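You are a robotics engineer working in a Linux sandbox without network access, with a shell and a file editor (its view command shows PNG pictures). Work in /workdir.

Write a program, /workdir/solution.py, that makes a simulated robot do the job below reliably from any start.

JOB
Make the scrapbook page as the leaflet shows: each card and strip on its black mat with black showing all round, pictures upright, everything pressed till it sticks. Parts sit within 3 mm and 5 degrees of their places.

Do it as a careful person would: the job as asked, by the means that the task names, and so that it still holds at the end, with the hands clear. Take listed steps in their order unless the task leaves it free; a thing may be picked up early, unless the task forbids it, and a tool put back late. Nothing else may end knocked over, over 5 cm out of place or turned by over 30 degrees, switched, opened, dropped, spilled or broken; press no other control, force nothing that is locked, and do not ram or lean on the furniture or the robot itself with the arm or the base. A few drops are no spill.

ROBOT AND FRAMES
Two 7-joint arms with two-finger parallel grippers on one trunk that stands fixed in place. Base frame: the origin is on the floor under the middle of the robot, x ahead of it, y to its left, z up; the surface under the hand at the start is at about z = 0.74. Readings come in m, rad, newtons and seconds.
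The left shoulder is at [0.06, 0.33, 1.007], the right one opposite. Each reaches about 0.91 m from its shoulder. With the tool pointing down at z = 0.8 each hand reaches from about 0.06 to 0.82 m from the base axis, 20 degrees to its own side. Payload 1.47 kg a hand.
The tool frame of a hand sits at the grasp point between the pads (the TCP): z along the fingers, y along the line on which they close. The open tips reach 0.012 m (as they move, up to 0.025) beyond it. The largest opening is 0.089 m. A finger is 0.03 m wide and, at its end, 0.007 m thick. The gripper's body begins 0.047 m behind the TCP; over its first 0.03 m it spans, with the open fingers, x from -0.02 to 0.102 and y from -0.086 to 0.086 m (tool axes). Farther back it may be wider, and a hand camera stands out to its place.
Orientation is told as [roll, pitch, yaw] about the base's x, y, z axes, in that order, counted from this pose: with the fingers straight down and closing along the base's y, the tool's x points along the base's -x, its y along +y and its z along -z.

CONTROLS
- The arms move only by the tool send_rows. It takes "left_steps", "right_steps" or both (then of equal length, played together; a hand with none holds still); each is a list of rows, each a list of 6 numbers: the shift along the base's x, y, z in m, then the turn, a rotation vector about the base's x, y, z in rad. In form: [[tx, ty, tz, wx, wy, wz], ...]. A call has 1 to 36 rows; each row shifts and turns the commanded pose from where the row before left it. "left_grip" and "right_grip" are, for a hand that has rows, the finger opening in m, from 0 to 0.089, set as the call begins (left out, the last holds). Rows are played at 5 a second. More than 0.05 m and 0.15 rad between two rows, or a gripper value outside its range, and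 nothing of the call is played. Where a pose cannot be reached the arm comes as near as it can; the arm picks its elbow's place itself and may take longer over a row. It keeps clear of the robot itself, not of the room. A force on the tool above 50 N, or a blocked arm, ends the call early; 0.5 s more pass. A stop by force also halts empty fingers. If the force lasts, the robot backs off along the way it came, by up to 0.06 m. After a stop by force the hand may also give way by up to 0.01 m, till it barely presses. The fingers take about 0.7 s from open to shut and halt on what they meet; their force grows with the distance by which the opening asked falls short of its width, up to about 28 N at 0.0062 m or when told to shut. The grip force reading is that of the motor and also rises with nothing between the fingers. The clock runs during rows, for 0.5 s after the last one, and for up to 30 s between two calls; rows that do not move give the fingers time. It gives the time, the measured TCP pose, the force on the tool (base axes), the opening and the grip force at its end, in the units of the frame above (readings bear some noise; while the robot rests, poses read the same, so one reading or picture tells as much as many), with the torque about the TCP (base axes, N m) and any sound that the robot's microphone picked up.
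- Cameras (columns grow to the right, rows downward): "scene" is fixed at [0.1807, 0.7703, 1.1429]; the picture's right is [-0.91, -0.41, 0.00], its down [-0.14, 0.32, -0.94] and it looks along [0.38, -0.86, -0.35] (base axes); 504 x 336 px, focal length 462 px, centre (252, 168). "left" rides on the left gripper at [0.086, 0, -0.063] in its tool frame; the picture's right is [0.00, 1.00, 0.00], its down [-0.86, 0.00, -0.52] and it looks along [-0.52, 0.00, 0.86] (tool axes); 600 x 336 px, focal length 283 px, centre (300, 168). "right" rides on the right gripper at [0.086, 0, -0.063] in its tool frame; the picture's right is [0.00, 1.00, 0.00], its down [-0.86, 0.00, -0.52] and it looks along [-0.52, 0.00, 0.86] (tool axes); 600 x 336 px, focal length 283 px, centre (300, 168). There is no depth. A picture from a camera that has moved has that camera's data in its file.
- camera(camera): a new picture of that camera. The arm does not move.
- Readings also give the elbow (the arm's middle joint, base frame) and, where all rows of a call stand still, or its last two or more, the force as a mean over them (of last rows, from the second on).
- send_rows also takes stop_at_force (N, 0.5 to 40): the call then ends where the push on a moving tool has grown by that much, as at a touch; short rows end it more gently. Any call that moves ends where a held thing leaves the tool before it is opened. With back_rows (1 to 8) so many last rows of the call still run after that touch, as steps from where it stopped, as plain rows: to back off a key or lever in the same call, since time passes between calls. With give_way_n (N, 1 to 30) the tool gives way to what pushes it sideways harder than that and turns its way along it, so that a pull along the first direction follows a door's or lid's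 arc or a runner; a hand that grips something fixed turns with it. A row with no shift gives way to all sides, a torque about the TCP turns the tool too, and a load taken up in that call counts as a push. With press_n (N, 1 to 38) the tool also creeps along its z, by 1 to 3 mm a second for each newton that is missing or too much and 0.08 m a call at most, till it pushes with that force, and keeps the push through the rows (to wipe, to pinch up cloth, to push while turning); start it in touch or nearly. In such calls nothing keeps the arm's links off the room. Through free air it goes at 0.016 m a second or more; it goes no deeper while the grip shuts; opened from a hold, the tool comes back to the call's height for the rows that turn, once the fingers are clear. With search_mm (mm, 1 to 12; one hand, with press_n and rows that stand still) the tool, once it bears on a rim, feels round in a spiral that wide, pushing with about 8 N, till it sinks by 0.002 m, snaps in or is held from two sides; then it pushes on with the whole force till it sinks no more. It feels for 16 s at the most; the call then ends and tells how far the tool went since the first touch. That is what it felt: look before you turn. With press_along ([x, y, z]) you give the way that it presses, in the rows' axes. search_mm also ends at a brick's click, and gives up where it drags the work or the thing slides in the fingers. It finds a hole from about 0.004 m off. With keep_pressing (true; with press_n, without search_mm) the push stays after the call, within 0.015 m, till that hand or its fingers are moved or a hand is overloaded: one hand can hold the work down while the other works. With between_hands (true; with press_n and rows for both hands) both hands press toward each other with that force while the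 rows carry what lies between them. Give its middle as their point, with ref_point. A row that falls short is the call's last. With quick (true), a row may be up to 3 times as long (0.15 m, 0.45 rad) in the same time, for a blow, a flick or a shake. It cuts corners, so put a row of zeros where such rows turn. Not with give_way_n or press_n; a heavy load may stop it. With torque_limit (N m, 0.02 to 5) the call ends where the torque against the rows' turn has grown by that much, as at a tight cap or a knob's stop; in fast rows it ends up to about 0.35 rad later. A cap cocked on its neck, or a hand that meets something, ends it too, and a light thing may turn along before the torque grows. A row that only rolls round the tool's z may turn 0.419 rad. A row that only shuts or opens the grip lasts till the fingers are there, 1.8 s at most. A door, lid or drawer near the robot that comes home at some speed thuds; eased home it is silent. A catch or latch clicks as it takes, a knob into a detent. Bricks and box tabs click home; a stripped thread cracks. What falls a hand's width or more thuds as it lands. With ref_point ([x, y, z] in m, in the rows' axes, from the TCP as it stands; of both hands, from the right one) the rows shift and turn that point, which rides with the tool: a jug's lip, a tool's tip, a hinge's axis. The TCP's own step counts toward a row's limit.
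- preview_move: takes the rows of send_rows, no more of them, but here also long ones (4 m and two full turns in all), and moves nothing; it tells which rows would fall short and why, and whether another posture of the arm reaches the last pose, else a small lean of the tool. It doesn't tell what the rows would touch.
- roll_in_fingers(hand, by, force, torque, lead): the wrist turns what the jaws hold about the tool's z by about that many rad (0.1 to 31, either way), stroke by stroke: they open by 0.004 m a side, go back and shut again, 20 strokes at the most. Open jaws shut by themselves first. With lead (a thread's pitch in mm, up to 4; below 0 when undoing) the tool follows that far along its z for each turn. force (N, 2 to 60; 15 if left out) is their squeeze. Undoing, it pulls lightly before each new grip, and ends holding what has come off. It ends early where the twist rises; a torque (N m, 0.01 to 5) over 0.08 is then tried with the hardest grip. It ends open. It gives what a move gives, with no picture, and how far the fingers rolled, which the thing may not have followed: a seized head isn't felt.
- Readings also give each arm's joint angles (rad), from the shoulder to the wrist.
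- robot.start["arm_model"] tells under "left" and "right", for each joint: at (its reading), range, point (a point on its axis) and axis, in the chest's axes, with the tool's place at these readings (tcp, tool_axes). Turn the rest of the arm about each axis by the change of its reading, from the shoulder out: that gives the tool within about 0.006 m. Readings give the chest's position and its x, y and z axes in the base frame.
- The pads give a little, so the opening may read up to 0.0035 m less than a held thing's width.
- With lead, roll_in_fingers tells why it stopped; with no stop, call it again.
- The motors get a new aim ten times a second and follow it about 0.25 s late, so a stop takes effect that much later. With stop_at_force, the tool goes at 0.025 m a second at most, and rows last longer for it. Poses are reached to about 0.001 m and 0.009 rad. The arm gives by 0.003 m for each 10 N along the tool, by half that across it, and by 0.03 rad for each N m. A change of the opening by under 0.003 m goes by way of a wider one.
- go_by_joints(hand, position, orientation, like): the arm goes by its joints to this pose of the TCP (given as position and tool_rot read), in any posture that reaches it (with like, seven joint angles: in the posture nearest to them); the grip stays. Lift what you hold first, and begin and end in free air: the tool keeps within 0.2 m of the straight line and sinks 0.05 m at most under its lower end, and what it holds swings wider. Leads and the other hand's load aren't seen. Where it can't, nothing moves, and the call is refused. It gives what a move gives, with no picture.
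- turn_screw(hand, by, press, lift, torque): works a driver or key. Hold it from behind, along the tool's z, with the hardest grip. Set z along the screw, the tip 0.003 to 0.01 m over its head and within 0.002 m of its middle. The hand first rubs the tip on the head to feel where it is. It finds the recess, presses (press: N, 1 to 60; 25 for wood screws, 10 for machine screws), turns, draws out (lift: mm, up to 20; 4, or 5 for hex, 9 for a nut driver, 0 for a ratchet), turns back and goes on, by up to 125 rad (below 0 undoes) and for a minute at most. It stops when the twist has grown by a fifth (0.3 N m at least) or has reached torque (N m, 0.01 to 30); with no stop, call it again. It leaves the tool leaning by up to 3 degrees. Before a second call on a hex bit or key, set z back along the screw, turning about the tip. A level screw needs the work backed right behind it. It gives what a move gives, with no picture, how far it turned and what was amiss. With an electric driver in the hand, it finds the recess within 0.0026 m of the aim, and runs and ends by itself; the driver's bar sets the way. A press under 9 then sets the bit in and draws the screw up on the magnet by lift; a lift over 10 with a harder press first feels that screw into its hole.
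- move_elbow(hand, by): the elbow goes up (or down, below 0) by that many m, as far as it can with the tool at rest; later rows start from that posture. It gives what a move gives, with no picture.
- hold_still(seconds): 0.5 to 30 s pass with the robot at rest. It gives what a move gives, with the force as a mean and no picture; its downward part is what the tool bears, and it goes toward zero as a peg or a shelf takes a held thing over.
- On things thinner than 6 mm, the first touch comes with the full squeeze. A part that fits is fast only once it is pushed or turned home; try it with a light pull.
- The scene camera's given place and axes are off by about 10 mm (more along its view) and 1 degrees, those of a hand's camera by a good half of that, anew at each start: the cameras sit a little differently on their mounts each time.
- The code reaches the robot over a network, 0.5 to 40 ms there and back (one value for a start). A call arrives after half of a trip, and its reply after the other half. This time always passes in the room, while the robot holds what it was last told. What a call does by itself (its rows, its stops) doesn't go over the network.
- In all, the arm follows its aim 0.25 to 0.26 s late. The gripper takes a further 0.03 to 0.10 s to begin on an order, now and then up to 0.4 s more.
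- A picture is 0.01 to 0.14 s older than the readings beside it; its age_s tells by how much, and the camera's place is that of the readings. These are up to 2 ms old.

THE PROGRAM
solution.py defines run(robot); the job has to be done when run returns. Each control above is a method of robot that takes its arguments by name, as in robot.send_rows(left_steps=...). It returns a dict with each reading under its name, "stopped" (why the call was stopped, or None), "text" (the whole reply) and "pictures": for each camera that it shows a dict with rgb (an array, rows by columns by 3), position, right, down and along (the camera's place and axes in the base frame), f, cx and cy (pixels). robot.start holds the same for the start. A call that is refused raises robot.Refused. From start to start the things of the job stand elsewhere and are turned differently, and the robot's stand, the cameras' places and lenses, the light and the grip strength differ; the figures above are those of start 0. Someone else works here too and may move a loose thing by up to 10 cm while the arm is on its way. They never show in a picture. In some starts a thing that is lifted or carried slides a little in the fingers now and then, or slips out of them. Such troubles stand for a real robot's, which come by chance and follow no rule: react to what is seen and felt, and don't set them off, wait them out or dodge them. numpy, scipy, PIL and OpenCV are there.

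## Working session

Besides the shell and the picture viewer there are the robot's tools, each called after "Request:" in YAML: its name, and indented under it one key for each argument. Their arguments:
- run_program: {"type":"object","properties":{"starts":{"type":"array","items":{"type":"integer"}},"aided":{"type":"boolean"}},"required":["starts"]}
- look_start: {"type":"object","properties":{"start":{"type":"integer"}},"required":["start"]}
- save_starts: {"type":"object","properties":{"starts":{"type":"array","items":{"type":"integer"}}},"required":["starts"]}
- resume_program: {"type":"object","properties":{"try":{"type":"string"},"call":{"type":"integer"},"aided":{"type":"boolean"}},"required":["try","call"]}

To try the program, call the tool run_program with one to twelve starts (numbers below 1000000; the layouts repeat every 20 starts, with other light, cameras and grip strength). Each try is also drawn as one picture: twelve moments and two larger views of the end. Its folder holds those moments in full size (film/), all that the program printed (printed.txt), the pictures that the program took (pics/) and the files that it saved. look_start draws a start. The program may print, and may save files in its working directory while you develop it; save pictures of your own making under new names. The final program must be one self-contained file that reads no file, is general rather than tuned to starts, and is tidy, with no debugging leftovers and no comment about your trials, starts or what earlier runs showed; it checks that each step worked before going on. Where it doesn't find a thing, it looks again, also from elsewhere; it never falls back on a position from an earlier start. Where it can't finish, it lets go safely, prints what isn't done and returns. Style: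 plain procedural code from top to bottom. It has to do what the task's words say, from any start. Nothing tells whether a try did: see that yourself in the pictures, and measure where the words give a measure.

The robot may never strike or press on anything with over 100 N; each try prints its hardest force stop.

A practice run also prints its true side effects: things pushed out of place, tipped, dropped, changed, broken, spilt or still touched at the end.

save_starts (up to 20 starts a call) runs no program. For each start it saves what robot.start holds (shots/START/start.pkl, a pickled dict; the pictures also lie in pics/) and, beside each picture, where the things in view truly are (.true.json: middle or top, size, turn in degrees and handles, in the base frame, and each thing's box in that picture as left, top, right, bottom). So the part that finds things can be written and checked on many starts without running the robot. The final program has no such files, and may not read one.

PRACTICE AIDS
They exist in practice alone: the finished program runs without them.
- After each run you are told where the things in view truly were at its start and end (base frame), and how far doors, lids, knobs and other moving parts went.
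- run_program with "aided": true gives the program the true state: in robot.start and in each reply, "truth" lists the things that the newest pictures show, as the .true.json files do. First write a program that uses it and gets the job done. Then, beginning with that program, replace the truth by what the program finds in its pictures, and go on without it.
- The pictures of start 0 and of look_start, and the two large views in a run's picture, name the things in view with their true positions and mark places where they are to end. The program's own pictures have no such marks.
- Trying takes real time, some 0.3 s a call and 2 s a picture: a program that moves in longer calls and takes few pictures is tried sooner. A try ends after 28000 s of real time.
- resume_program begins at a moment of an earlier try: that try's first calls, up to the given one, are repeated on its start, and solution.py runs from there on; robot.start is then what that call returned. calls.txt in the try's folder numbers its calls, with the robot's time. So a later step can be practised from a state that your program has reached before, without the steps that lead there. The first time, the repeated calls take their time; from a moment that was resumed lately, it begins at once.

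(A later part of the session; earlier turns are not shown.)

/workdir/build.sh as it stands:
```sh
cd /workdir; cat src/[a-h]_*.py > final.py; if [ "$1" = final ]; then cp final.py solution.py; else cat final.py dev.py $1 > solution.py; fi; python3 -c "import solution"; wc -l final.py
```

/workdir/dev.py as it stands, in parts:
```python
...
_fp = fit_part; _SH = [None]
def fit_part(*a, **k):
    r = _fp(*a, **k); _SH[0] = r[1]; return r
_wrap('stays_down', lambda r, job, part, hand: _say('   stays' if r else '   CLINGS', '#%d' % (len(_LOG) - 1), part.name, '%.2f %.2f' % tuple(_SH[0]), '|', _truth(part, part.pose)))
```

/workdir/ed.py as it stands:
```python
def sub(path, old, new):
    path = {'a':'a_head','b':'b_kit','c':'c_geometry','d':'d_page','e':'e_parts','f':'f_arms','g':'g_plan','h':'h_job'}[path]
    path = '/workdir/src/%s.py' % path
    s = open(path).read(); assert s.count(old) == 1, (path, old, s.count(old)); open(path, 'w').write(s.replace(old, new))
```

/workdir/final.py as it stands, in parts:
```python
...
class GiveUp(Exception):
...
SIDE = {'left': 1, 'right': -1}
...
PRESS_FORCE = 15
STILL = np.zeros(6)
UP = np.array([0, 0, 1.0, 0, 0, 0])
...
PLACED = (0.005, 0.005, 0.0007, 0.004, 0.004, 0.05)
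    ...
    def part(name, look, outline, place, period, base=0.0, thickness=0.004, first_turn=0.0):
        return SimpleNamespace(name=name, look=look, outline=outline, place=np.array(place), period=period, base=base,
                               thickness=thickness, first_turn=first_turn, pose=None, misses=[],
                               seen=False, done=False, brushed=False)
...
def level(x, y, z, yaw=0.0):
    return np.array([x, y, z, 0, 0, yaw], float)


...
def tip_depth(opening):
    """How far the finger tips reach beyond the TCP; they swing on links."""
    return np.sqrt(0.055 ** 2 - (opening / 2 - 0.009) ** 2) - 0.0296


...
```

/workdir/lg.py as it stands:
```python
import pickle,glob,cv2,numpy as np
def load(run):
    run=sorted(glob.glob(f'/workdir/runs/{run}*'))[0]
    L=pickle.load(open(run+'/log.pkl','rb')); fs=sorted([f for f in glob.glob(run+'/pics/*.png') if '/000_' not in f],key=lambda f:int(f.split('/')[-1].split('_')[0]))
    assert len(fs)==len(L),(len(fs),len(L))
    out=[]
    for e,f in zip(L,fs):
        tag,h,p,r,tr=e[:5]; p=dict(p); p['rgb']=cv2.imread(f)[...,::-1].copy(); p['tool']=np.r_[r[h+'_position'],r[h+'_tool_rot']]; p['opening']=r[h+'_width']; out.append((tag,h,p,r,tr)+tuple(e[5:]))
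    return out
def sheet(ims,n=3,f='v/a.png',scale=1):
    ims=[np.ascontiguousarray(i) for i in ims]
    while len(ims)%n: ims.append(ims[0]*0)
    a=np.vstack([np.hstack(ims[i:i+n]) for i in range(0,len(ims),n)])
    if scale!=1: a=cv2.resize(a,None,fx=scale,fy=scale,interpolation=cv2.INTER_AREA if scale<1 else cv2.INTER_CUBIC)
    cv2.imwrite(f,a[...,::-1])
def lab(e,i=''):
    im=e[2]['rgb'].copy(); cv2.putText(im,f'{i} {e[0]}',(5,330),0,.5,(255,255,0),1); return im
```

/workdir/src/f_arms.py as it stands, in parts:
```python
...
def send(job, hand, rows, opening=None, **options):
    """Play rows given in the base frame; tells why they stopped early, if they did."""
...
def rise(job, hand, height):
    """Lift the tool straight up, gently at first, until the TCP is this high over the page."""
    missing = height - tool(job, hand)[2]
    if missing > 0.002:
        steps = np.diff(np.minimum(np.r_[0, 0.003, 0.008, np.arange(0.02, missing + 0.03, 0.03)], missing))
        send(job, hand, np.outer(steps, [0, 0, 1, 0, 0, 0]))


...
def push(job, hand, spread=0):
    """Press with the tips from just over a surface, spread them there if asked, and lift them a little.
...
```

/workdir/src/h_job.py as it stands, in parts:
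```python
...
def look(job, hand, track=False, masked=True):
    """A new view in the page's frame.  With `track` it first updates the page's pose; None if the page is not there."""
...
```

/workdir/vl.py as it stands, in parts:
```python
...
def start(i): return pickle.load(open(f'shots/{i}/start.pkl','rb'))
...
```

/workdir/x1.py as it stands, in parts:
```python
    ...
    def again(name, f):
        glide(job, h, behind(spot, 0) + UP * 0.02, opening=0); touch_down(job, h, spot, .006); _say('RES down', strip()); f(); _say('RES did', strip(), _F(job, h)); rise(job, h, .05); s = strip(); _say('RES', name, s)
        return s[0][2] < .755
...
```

```bash
cd /workdir; cat l2.py; python3 l2.py 057_start52 202 203 204 205 206 207; grep -n "1686" runs/057_start52/out.txt; sed -n '/^1686 RES remount/,/^1770/p' runs/057_start52/out.txt | cut -c1-170 | head -60
```

```text
import pickle,glob,cv2,numpy as np,sys
from lg import sheet
from final import *
np.set_printoptions(precision=1,suppress=True,linewidth=170)
def mm(p): return None if p is None else np.r_[p[:3]*1000,np.degrees(p[3:])]
def load2(run):
    run=sorted(glob.glob(f'/workdir/runs/{run}*'))[0]
    L=pickle.load(open(run+'/log2.pkl','rb')); fs=sorted([f for f in glob.glob(run+'/pics/*.png') if '/000_' not in f],key=lambda f:int(f.split('/')[-1].split('_')[0]))
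    if len(fs)!=len(L): L=L[:8]
    return [SimpleNamespace(tag=e[0],hand=e[1],pic=dict(e[2],rgb=cv2.imread(f)[...,::-1].copy()),mount=e[3],page=e[4],truth=e[5],t=e[6]) for e,f in zip(L,fs)]
def pview(e,page=None):
    v=make_view(e.pic,e.mount); pg=e.page if page is None else page
    v.origin,v.axes=(v.origin-pg[:3])@axes_of(pg),axes_of(pg).T@v.axes; return v
def draw(v,part,p,im=None,col=(255,255,0)):
    im=v.rgb.copy() if im is None else im
    cv2.polylines(im,[np.int32(project(v,to_world(p,flat(part.outline,part.thickness)))*16)],True,col,1,cv2.LINE_AA,4); return im
K={p.name.split()[0]:p for p in kit()}
if __name__=='__main__':
    L=load2(sys.argv[1]); ims=[]
    for i in map(int,sys.argv[2:]):
        im=np.clip(L[i].pic['rgb']*1.25,0,255).astype('u1'); cv2.putText(im,f'{i} {L[i].tag} {L[i].hand} {L[i].t:.0f}',(5,330),0,.6,(255,255,0),1); ims.append(im)
    sheet(ims,3,scale=.8 if len(ims)>3 else 1)
def tpose(e,part,near):
    pg=[t for t in e.truth if 'album' in t['name']]; key='small black mat' if part.name.endswith(' mat') else part.name.split()[0]
    ps=[level(*t['centre'][:2],t['centre'][2]-part.thickness/2,np.radians(t['yaw'])+QUARTER) for t in e.truth if key in t['name']]
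    ps=[relative(e.page,p) for p in ps]
    return min(ps,key=lambda p:np.linalg.norm(p[:2]-np.array(near[:2])))
def crop(v,part,p,others=(),gain=2.5,size=500):
    px=project(v,to_world(p,flat(part.outline,part.thickness))); px=np.clip(px,0,[599,335]); c=(px.min(0)+px.max(0))/2; h=np.ptp(px,axis=0).max()/2+18; s=size/(2*h)
    M=np.array([[s,0,size/2-s*c[0]],[0,s,size/2-s*c[1]]]); im=cv2.warpAffine(np.clip(v.rgb*float(gain),0,255).astype('u1'),M,(size,size),flags=cv2.INTER_CUBIC)
    for q,col in zip((p,)+tuple(others),((255,255,0),(0,255,255),(255,0,255))):
        if q is None: continue
        pts=project(v,to_world(q,flat(part.outline,part.thickness)))@M[:,:2].T+M[:,2]
        for a in pts: cv2.circle(im,tuple(map(int,a)),3,col,1)
    return im,M
574:1686   #188 check aeroplane [ 129.1 -113.7   -0.5   -0.     0.    -8.7] | [ 129.  -113.    -0.5   -9. ]
575:1686  check aeroplane True off 7.6
576:1686 RES drift 1 5 [ -0.6   0.2 -10.4]
577:1686 RES remount
578:1686  plan aeroplane right 22 cost 7.9 tips [ 129.1 -113.8    0.     0.     0.    -8.7] 
1686 RES remount
1686  plan aeroplane right 22 cost 7.9 tips [ 129.1 -113.8    0.     0.     0.    -8.7] 
1699   #190 inspect aeroplane [ 129.1 -113.4    0.1   -0.     0.    -8.9] | [ 129.  -113.    -0.5   -9. ]
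1705    settle True  [ 0.5 -0.  -0.4 -0.3]
1711  picked 0.0419 22.7 [ -0.2   0.1 -23.9  -0.    0.1  -0.1]
1715   #191 carry aeroplane [ 126.9 -114.1    6.1    0.1   -0.6    0. ] | [ 128.  -114.     5.5    0. ]
1717    settle True  [-0.3  0.3  0.6  0. ]
1718    settle True  [-0.3  0.2  0.1  0. ]
1718  laid [ 126.7 -114.4    0. ] tip z 1.3 [0.8, 0.2, 1.0]
1723   #192 check aeroplane [ 127.  -114.2   -0.1   -0.     0.     0.3] | [ 127.  -114.    -0.5    0. ]
1723  check aeroplane True off 0.5
1739    pressing [-3.2, -1.9, 17.6]
1740    pushed 4.7 0 then 16.9
1741    stays #193 aeroplane 0.73 0.27 | [ 127.  -114.    -0.5    0. ]
1744   #194 check aeroplane [ 127.3 -114.5   -0.3   -0.     0.     0.2] | [ 127.  -114.    -0.5    0. ]
1744  check aeroplane True off 0.4
1744 == done aeroplane [0.3 0.1 0.  0.  0.  0.2]
1752    pressing [-1.7, -1.7, 15.4]
1753    pushed 4.5 0 then 17.8
1754    stays #195 aeroplane 0.73 0.27 | [ 127.  -114.    -0.5    0. ]
1760    pressing [-4.4, -0.2, 16.7]
1761    pushed 4.7 0 then 16.9
1762    stays #196 aeroplane 0.73 0.27 | [ 127.  -114.    -0.5    0. ]
1768    pressing [-3.3, -0.6, 14.0]
1769    pushed 4.4 0 then 17.1
1770    stays #197 aeroplane 0.73 0.27 | [ 127.  -114.    -0.5    0. ]
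```

View /workdir/v/a.png

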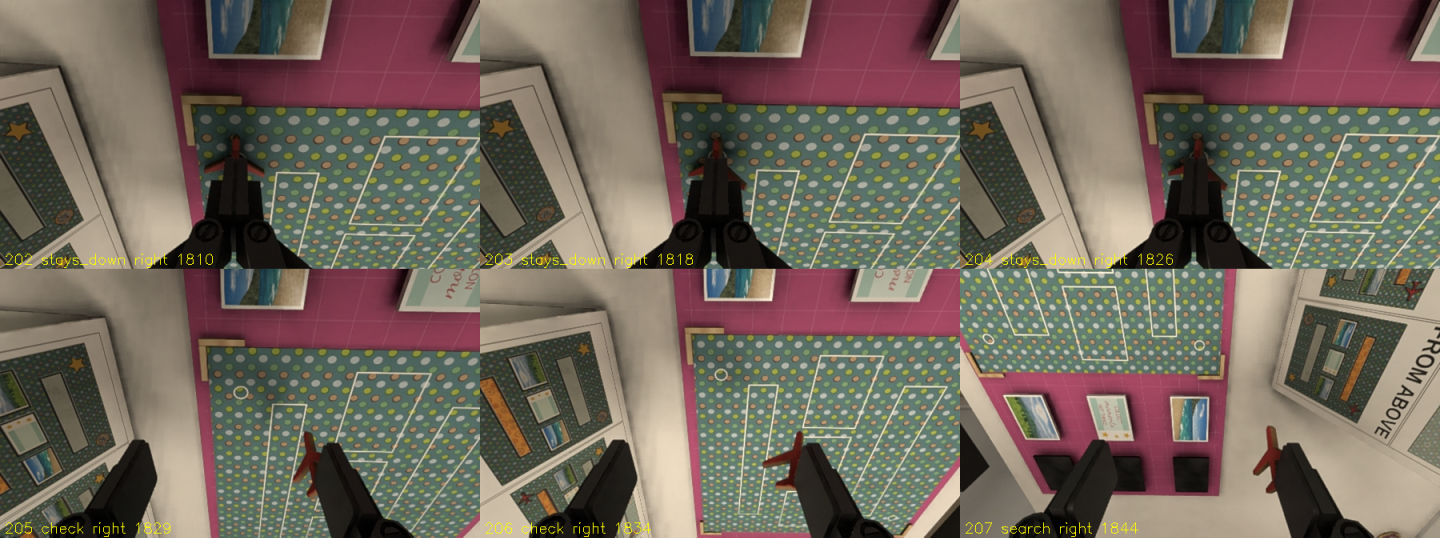

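```bash
cd /workdir; python3 - <<'E'
from ed import sub
sub('f','''    """Press with the tips from just over a surface, spread them there if asked, and lift them a little.
''','''    """Press with the tips from just over a surface, spread them there if asked, and take the load off again.
''')
sub('f','''    way = [-np.sin(slant) * np.cos(bearing), np.sin(slant) * np.sin(bearing) * SIDE[hand], -np.cos(slant)]
    send(job, hand, [STILL] * 10, press_n=PRESS_FORCE * np.cos(slant), press_along=way)
''','''    way = level(-np.sin(slant) * np.cos(bearing), np.sin(slant) * np.sin(bearing) * SIDE[hand], -np.cos(slant))
    send(job, hand, [STILL] * 10, press_n=PRESS_FORCE * np.cos(slant), press_along=way[:3].tolist())
''')
sub('f','''    # A stop by force takes the load off without dragging the tips sideways.
    send(job, hand, [-0.001 * UP] * 5 + [0.004 * UP] * 3, stop_at_force=2, back_rows=3)
''','''    send(job, hand, [-0.006 * way] * 2 + [0.004 * UP] * 2)
''')
sub('h','''    height = push(job, hand, spread)
    rise(job, hand, goal[2] + 0.012)
    return abs(height - goal[2]) < 0.0025
''','''    return abs(push(job, hand, spread) - goal[2]) < 0.0025
''')
sub('h','''    """Whether a part still lies under the finger tips that have pressed it."""
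    return fit_part(part, [look(job, hand)], part.pose, np.array(PLACED))[1].max() > 0.55
''','''    """Whether a part stays where it lies while the finger tips that have pressed it lift off."""
    for lift in (0.012, 0.04):
        rise(job, hand, part.base + part.thickness + tip_depth(0) + lift)
        if fit_part(part, [look(job, hand)], part.pose, np.array(PLACED))[1].max() < 0.55:
            return False
    return True
''')
E
python3 - <<'E'
s=open('/workdir/dev.py').read()
s=s.replace("""    r = _fp(*a, **k); _SH[0] = r[1]; return r""","""    r = _fp(*a, **k); _SH[:] = [_SH[-1], r[1]]; return r""")
s=s.replace("""'%.2f %.2f' % tuple(_SH[0])""","""'%.2f %.2f / %.2f %.2f' % (*_SH[0], *_SH[1])""")
open('/workdir/dev.py','w').write(s)
E
sh build.sh; cat sd.py
```

```text
1188 final.py
"""per part: one line of events"""
import sys,glob,re
for r in sys.argv[1:]:
  for d in sorted(glob.glob(f'/workdir/runs/{r}*')):
    L=open(d+'/out.txt').read().split('\n'); print('=====',d.split('/')[-1]); ev=[]; t0=None
    for l in L:
        w=l.split()
        if len(w)<2: continue
        if w[1]=='plan':
            t0=t0 or w[0]; ev.append('plan'+('None' if 'None' in l else '')+('C' if 'CORNER' in l else '')+('L' if 'LEAN' in l else '')+('R' if 'RELAY' in l else ''))
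        elif w[1]=='DROP': ev.append('drop'+w[-2])
        elif w[1]=='MOVE': ev.append('move')
        elif 'FAILED' in l: ev.append('FAIL')
        elif w[1] in('LOST','STOP','SOUND','TRAVEL','PAGE'): ev.append(w[1])
        elif w[1]=='refind' and w[2]=='False': ev.append('NOREFIND')
        elif w[1]=='check': ev.append(w[-1] if 'True' in l else 'UNSEEN')
        elif w[1][0]=='#' and 'None' in l: ev.append(w[1]+'none')
        elif w[1]=='==': print(t0,' '.join(l.split('[')[0].split()[3:])[:9],':',*ev); ev=[]; t0=None
        elif w[1]=='learn' and 'False' in l: ev.append('NOLEARN')
    print(t0,'end:',*ev,'|',*[l[:100] for l in L[-3:] if l and not l[:4].strip().isdigit()])
```

Request:
run_program:
  starts: [67,58,52,48]
  aided: true

```text
start 67: the program ran to its end; ended at 1119 s after 852 calls; force stops 0; side effects: none; picture: runs/058_start67/film.png
truly, at the start (base frame, m): thin black strip middle [0.62, 0.335, 0.756], turned 0.0 degrees; orange pattern strip middle [0.62, 0.28, 0.756], turned 0.0 degrees; small black mat middle [0.695, -0.242, 0.756], turned -90.0 degrees; small beach print middle [0.695, -0.128, 0.756], turned -90.0 degrees; small black mat middle [0.585, -0.242, 0.756], turned -90.0 degrees; motto card middle [0.585, -0.128, 0.756], turned -90.0 degrees; small black mat middle [0.475, -0.242, 0.756], turned -90.0 degrees; small hills print middle [0.475, -0.128, 0.756], turned -90.0 degrees; broad black strip middle [0.62, 0.464, 0.756], turned 0.0 degrees; grey marbled band middle [0.62, 0.396, 0.756], turned 0.0 degrees; gold chipboard star middle [0.462, 0.295, 0.757], turned -90.0 degrees; brown chipboard compass middle [0.46, 0.365, 0.756], turned -90.0 degrees; red chipboard aeroplane middle [0.46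, 0.435, 0.757], turned -90.0 degrees; polka-dot album page middle [0.58, 0.09, 0.747], turned -90.0 degrees; pink project board middle [0.58, 0.09, 0.747], turned -90.0 degrees
truly, at the end (base frame, m): thin black strip middle [0.667, 0.09, 0.75], turned -90.0 degrees; orange pattern strip middle [0.666, 0.09, 0.754], turned -90.0 degrees; small black mat middle [0.591, -0.004, 0.75], turned -89.0 degrees; small beach print middle [0.59, 0.184, 0.754], turned -90.0 degrees; small black mat middle [0.591, 0.09, 0.75], turned -89.0 degrees; motto card middle [0.591, 0.09, 0.754], turned -89.0 degrees; small black mat middle [0.591, 0.183, 0.75], turned -91.0 degrees; small hills print middle [0.591, -0.004, 0.754], turned -90.0 degrees; broad black strip middle [0.512, 0.089, 0.75], turned -90.0 degrees; grey marbled band middle [0.511, 0.089, 0.754], turned -90.0 degrees; brown chipboard compass middle [0.457, 0.198, 0.75], turned -90.0 degrees; red chipboard aeroplane middle [0.709, -0.025, 0.75], turned -90.0 degrees
The page is finished.

start 58: the program ran to its end; ended at 1131 s after 839 calls; force stops 0; side effects: none; picture: runs/058_start58/film.png
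truly, at the start (base frame, m): thin black strip middle [0.62, 0.235, 0.756], turned 0.0 degrees; orange pattern strip middle [0.62, 0.18, 0.756], turned 0.0 degrees; small black mat middle [0.695, -0.342, 0.756], turned -90.0 degrees; small beach print middle [0.695, -0.228, 0.756], turned -90.0 degrees; small black mat middle [0.585, -0.342, 0.756], turned -90.0 degrees; motto card middle [0.585, -0.228, 0.756], turned -90.0 degrees; small black mat middle [0.475, -0.342, 0.756], turned -90.0 degrees; small hills print middle [0.475, -0.228, 0.756], turned -90.0 degrees; broad black strip middle [0.62, 0.364, 0.756], turned 0.0 degrees; grey marbled band middle [0.62, 0.296, 0.756], turned 0.0 degrees; gold chipboard star middle [0.462, 0.195, 0.757], turned -90.0 degrees; brown chipboard compass middle [0.46, 0.265, 0.756], turned -90.0 degrees; red chipboard aeroplane middle [0.46, 0.335, 0.757], turned -90.0 degrees; polka-dot album page middle [0.58, -0.01, 0.747], turned -90.0 degrees; pink project board middle [0.58, -0.01, 0.747], turned -90.0 degrees
truly, at the end (base frame, m): thin black strip middle [0.667, -0.009, 0.75], turned -90.0 degrees; orange pattern strip middle [0.667, -0.008, 0.754], turned -90.0 degrees; small black mat middle [0.591, -0.104, 0.75], turned -91.0 degrees; small beach print middle [0.591, 0.085, 0.754], turned -89.0 degrees; small black mat middle [0.591, 0.083, 0.75], turned -89.0 degrees; motto card middle [0.591, -0.01, 0.754], turned -89.0 degrees; small black mat middle [0.591, -0.01, 0.75], turned -90.0 degrees; small hills print middle [0.591, -0.103, 0.754], turned -90.0 degrees; broad black strip middle [0.511, -0.009, 0.75], turned -90.0 degrees; grey marbled band middle [0.511, -0.01, 0.754], turned -90.0 degrees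; gold chipboard star middle [0.46, -0.12, 0.75], turned -89.0 degrees; brown chipboard compass middle [0.457, 0.1, 0.75], turned -91.0 degrees; red chipboard aeroplane middle [0.707, -0.124, 0.75], turned -90.0 degrees
The page is finished.

start 52: the program ran to its end; ended at 1073 s after 842 calls; force stops 0; side effects: none; picture: runs/058_start52/film.png
truly, at the start (base frame, m): thin black strip middle [0.52, 0.185, 0.756], turned 0.0 degrees; orange pattern strip middle [0.52, 0.13, 0.756], turned 0.0 degrees; small black mat middle [0.595, -0.392, 0.756], turned -90.0 degrees; small beach print middle [0.595, -0.278, 0.756], turned -90.0 degrees; small black mat middle [0.485, -0.392, 0.756], turned -90.0 degrees; motto card middle [0.485, -0.278, 0.756], turned -90.0 degrees; small black mat middle [0.375, -0.392, 0.756], turned -90.0 degrees; small hills print middle [0.375, -0.278, 0.756], turned -90.0 degrees; broad black strip middle [0.52, 0.314, 0.756], turned 0.0 degrees; grey marbled band middle [0.52, 0.246, 0.756], turned 0.0 degrees; gold chipboard star middle [0.362, 0.145, 0.757], turned -90.0 degrees; brown chipboard compass middle [0.36, 0.215, 0.756], turned -90.0 degrees; red chipboard aeroplane middle [0.36, 0.285, 0.757], turned -90.0 degrees; polka-dot album page middle [0.48, -0.06, 0.747], turned -90.0 degrees; pink project board middle [0.48, -0.06, 0.747], turned -90.0 degrees; scrapbook page leaflet middle [0.81, -0.024, 0.873], turned -92.0 degrees
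truly, at the end (base frame, m): thin black strip middle [0.567, -0.059, 0.75], turned -90.0 degrees; orange pattern strip middle [0.567, -0.06, 0.754], turned -90.0 degrees; small beach print middle [0.49, 0.035, 0.754], turned -90.0 degrees; small black mat middle [0.491, 0.034, 0.75], turned -90.0 degrees; motto card middle [0.491, -0.06, 0.754], turned -90.0 degrees; small black mat middle [0.492, -0.06, 0.75], turned -90.0 degrees; small hills print middle [0.491, -0.154, 0.754], turned -90.0 degrees; broad black strip middle [0.411, -0.058, 0.75], turned -90.0 degrees; grey marbled band middle [0.411, -0.059, 0.754], turned -90.0 degrees; gold chipboard star middle [0.359, -0.17, 0.75], turned -90.0 degrees; brown chipboard compass middle [0.357, 0.049, 0.75], turned -91.0 degrees; red chipboard aeroplane middle [0.608, -0.175, 0.75], turned -90.0 degrees
The page is finished.

start 48: the program ran to its end; ended at 1139 s after 878 calls; force stops 0; side effects: none; picture: runs/058_start48/film.png
truly, at the start (base frame, m): thin black strip middle [0.42, 0.335, 0.756], turned 0.0 degrees; orange pattern strip middle [0.42, 0.28, 0.756], turned 0.0 degrees; small black mat middle [0.495, -0.242, 0.756], turned -90.0 degrees; small beach print middle [0.495, -0.128, 0.756], turned -90.0 degrees; small black mat middle [0.385, -0.242, 0.756], turned -90.0 degrees; motto card middle [0.385, -0.128, 0.756], turned -90.0 degrees; small black mat middle [0.275, -0.242, 0.756], turned -90.0 degrees; small hills print middle [0.275, -0.128, 0.756], turned -90.0 degrees; broad black strip middle [0.42, 0.464, 0.756], turned 0.0 degrees; grey marbled band middle [0.42, 0.396, 0.756], turned 0.0 degrees; gold chipboard star middle [0.262, 0.295,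 0.757], turned -90.0 degrees; brown chipboard compass middle [0.26, 0.365, 0.756], turned -90.0 degrees; red chipboard aeroplane middle [0.26, 0.435, 0.757], turned -90.0 degrees; polka-dot album page middle [0.38, 0.09, 0.747], turned -90.0 degrees; pink project board middle [0.38, 0.09, 0.747], turned -90.0 degrees; scrapbook page leaflet middle [0.695, 0.121, 0.873], turned -100.0 degrees
truly, at the end (base frame, m): thin black strip middle [0.467, 0.09, 0.75], turned -90.0 degrees; orange pattern strip middle [0.467, 0.089, 0.754], turned -90.0 degrees; small black mat middle [0.391, -0.004, 0.75], turned -90.0 degrees; small beach print middle [0.391, 0.183, 0.754], turned -90.0 degrees; small black mat middle [0.391, 0.09, 0.75], turned -91.0 degrees; motto card middle [0.391, 0.09, 0.754], turned -90.0 degrees; small black mat middle [0.391, 0.184, 0.75], turned -90.0 degrees; small hills print middle [0.391, -0.004, 0.754], turned -90.0 degrees; broad black strip middle [0.31, 0.09, 0.75], turned -90.0 degrees; grey marbled band middle [0.31, 0.09, 0.754], turned -90.0 degrees; gold chipboard star middle [0.26, -0.021, 0.75], turned -90.0 degrees; brown chipboard compass middle [0.257, 0.199, 0.75], turned -90.0 degrees; red chipboard aeroplane middle [0.508, -0.025, 0.75], turned -90.0 degrees
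The page is finished.
```

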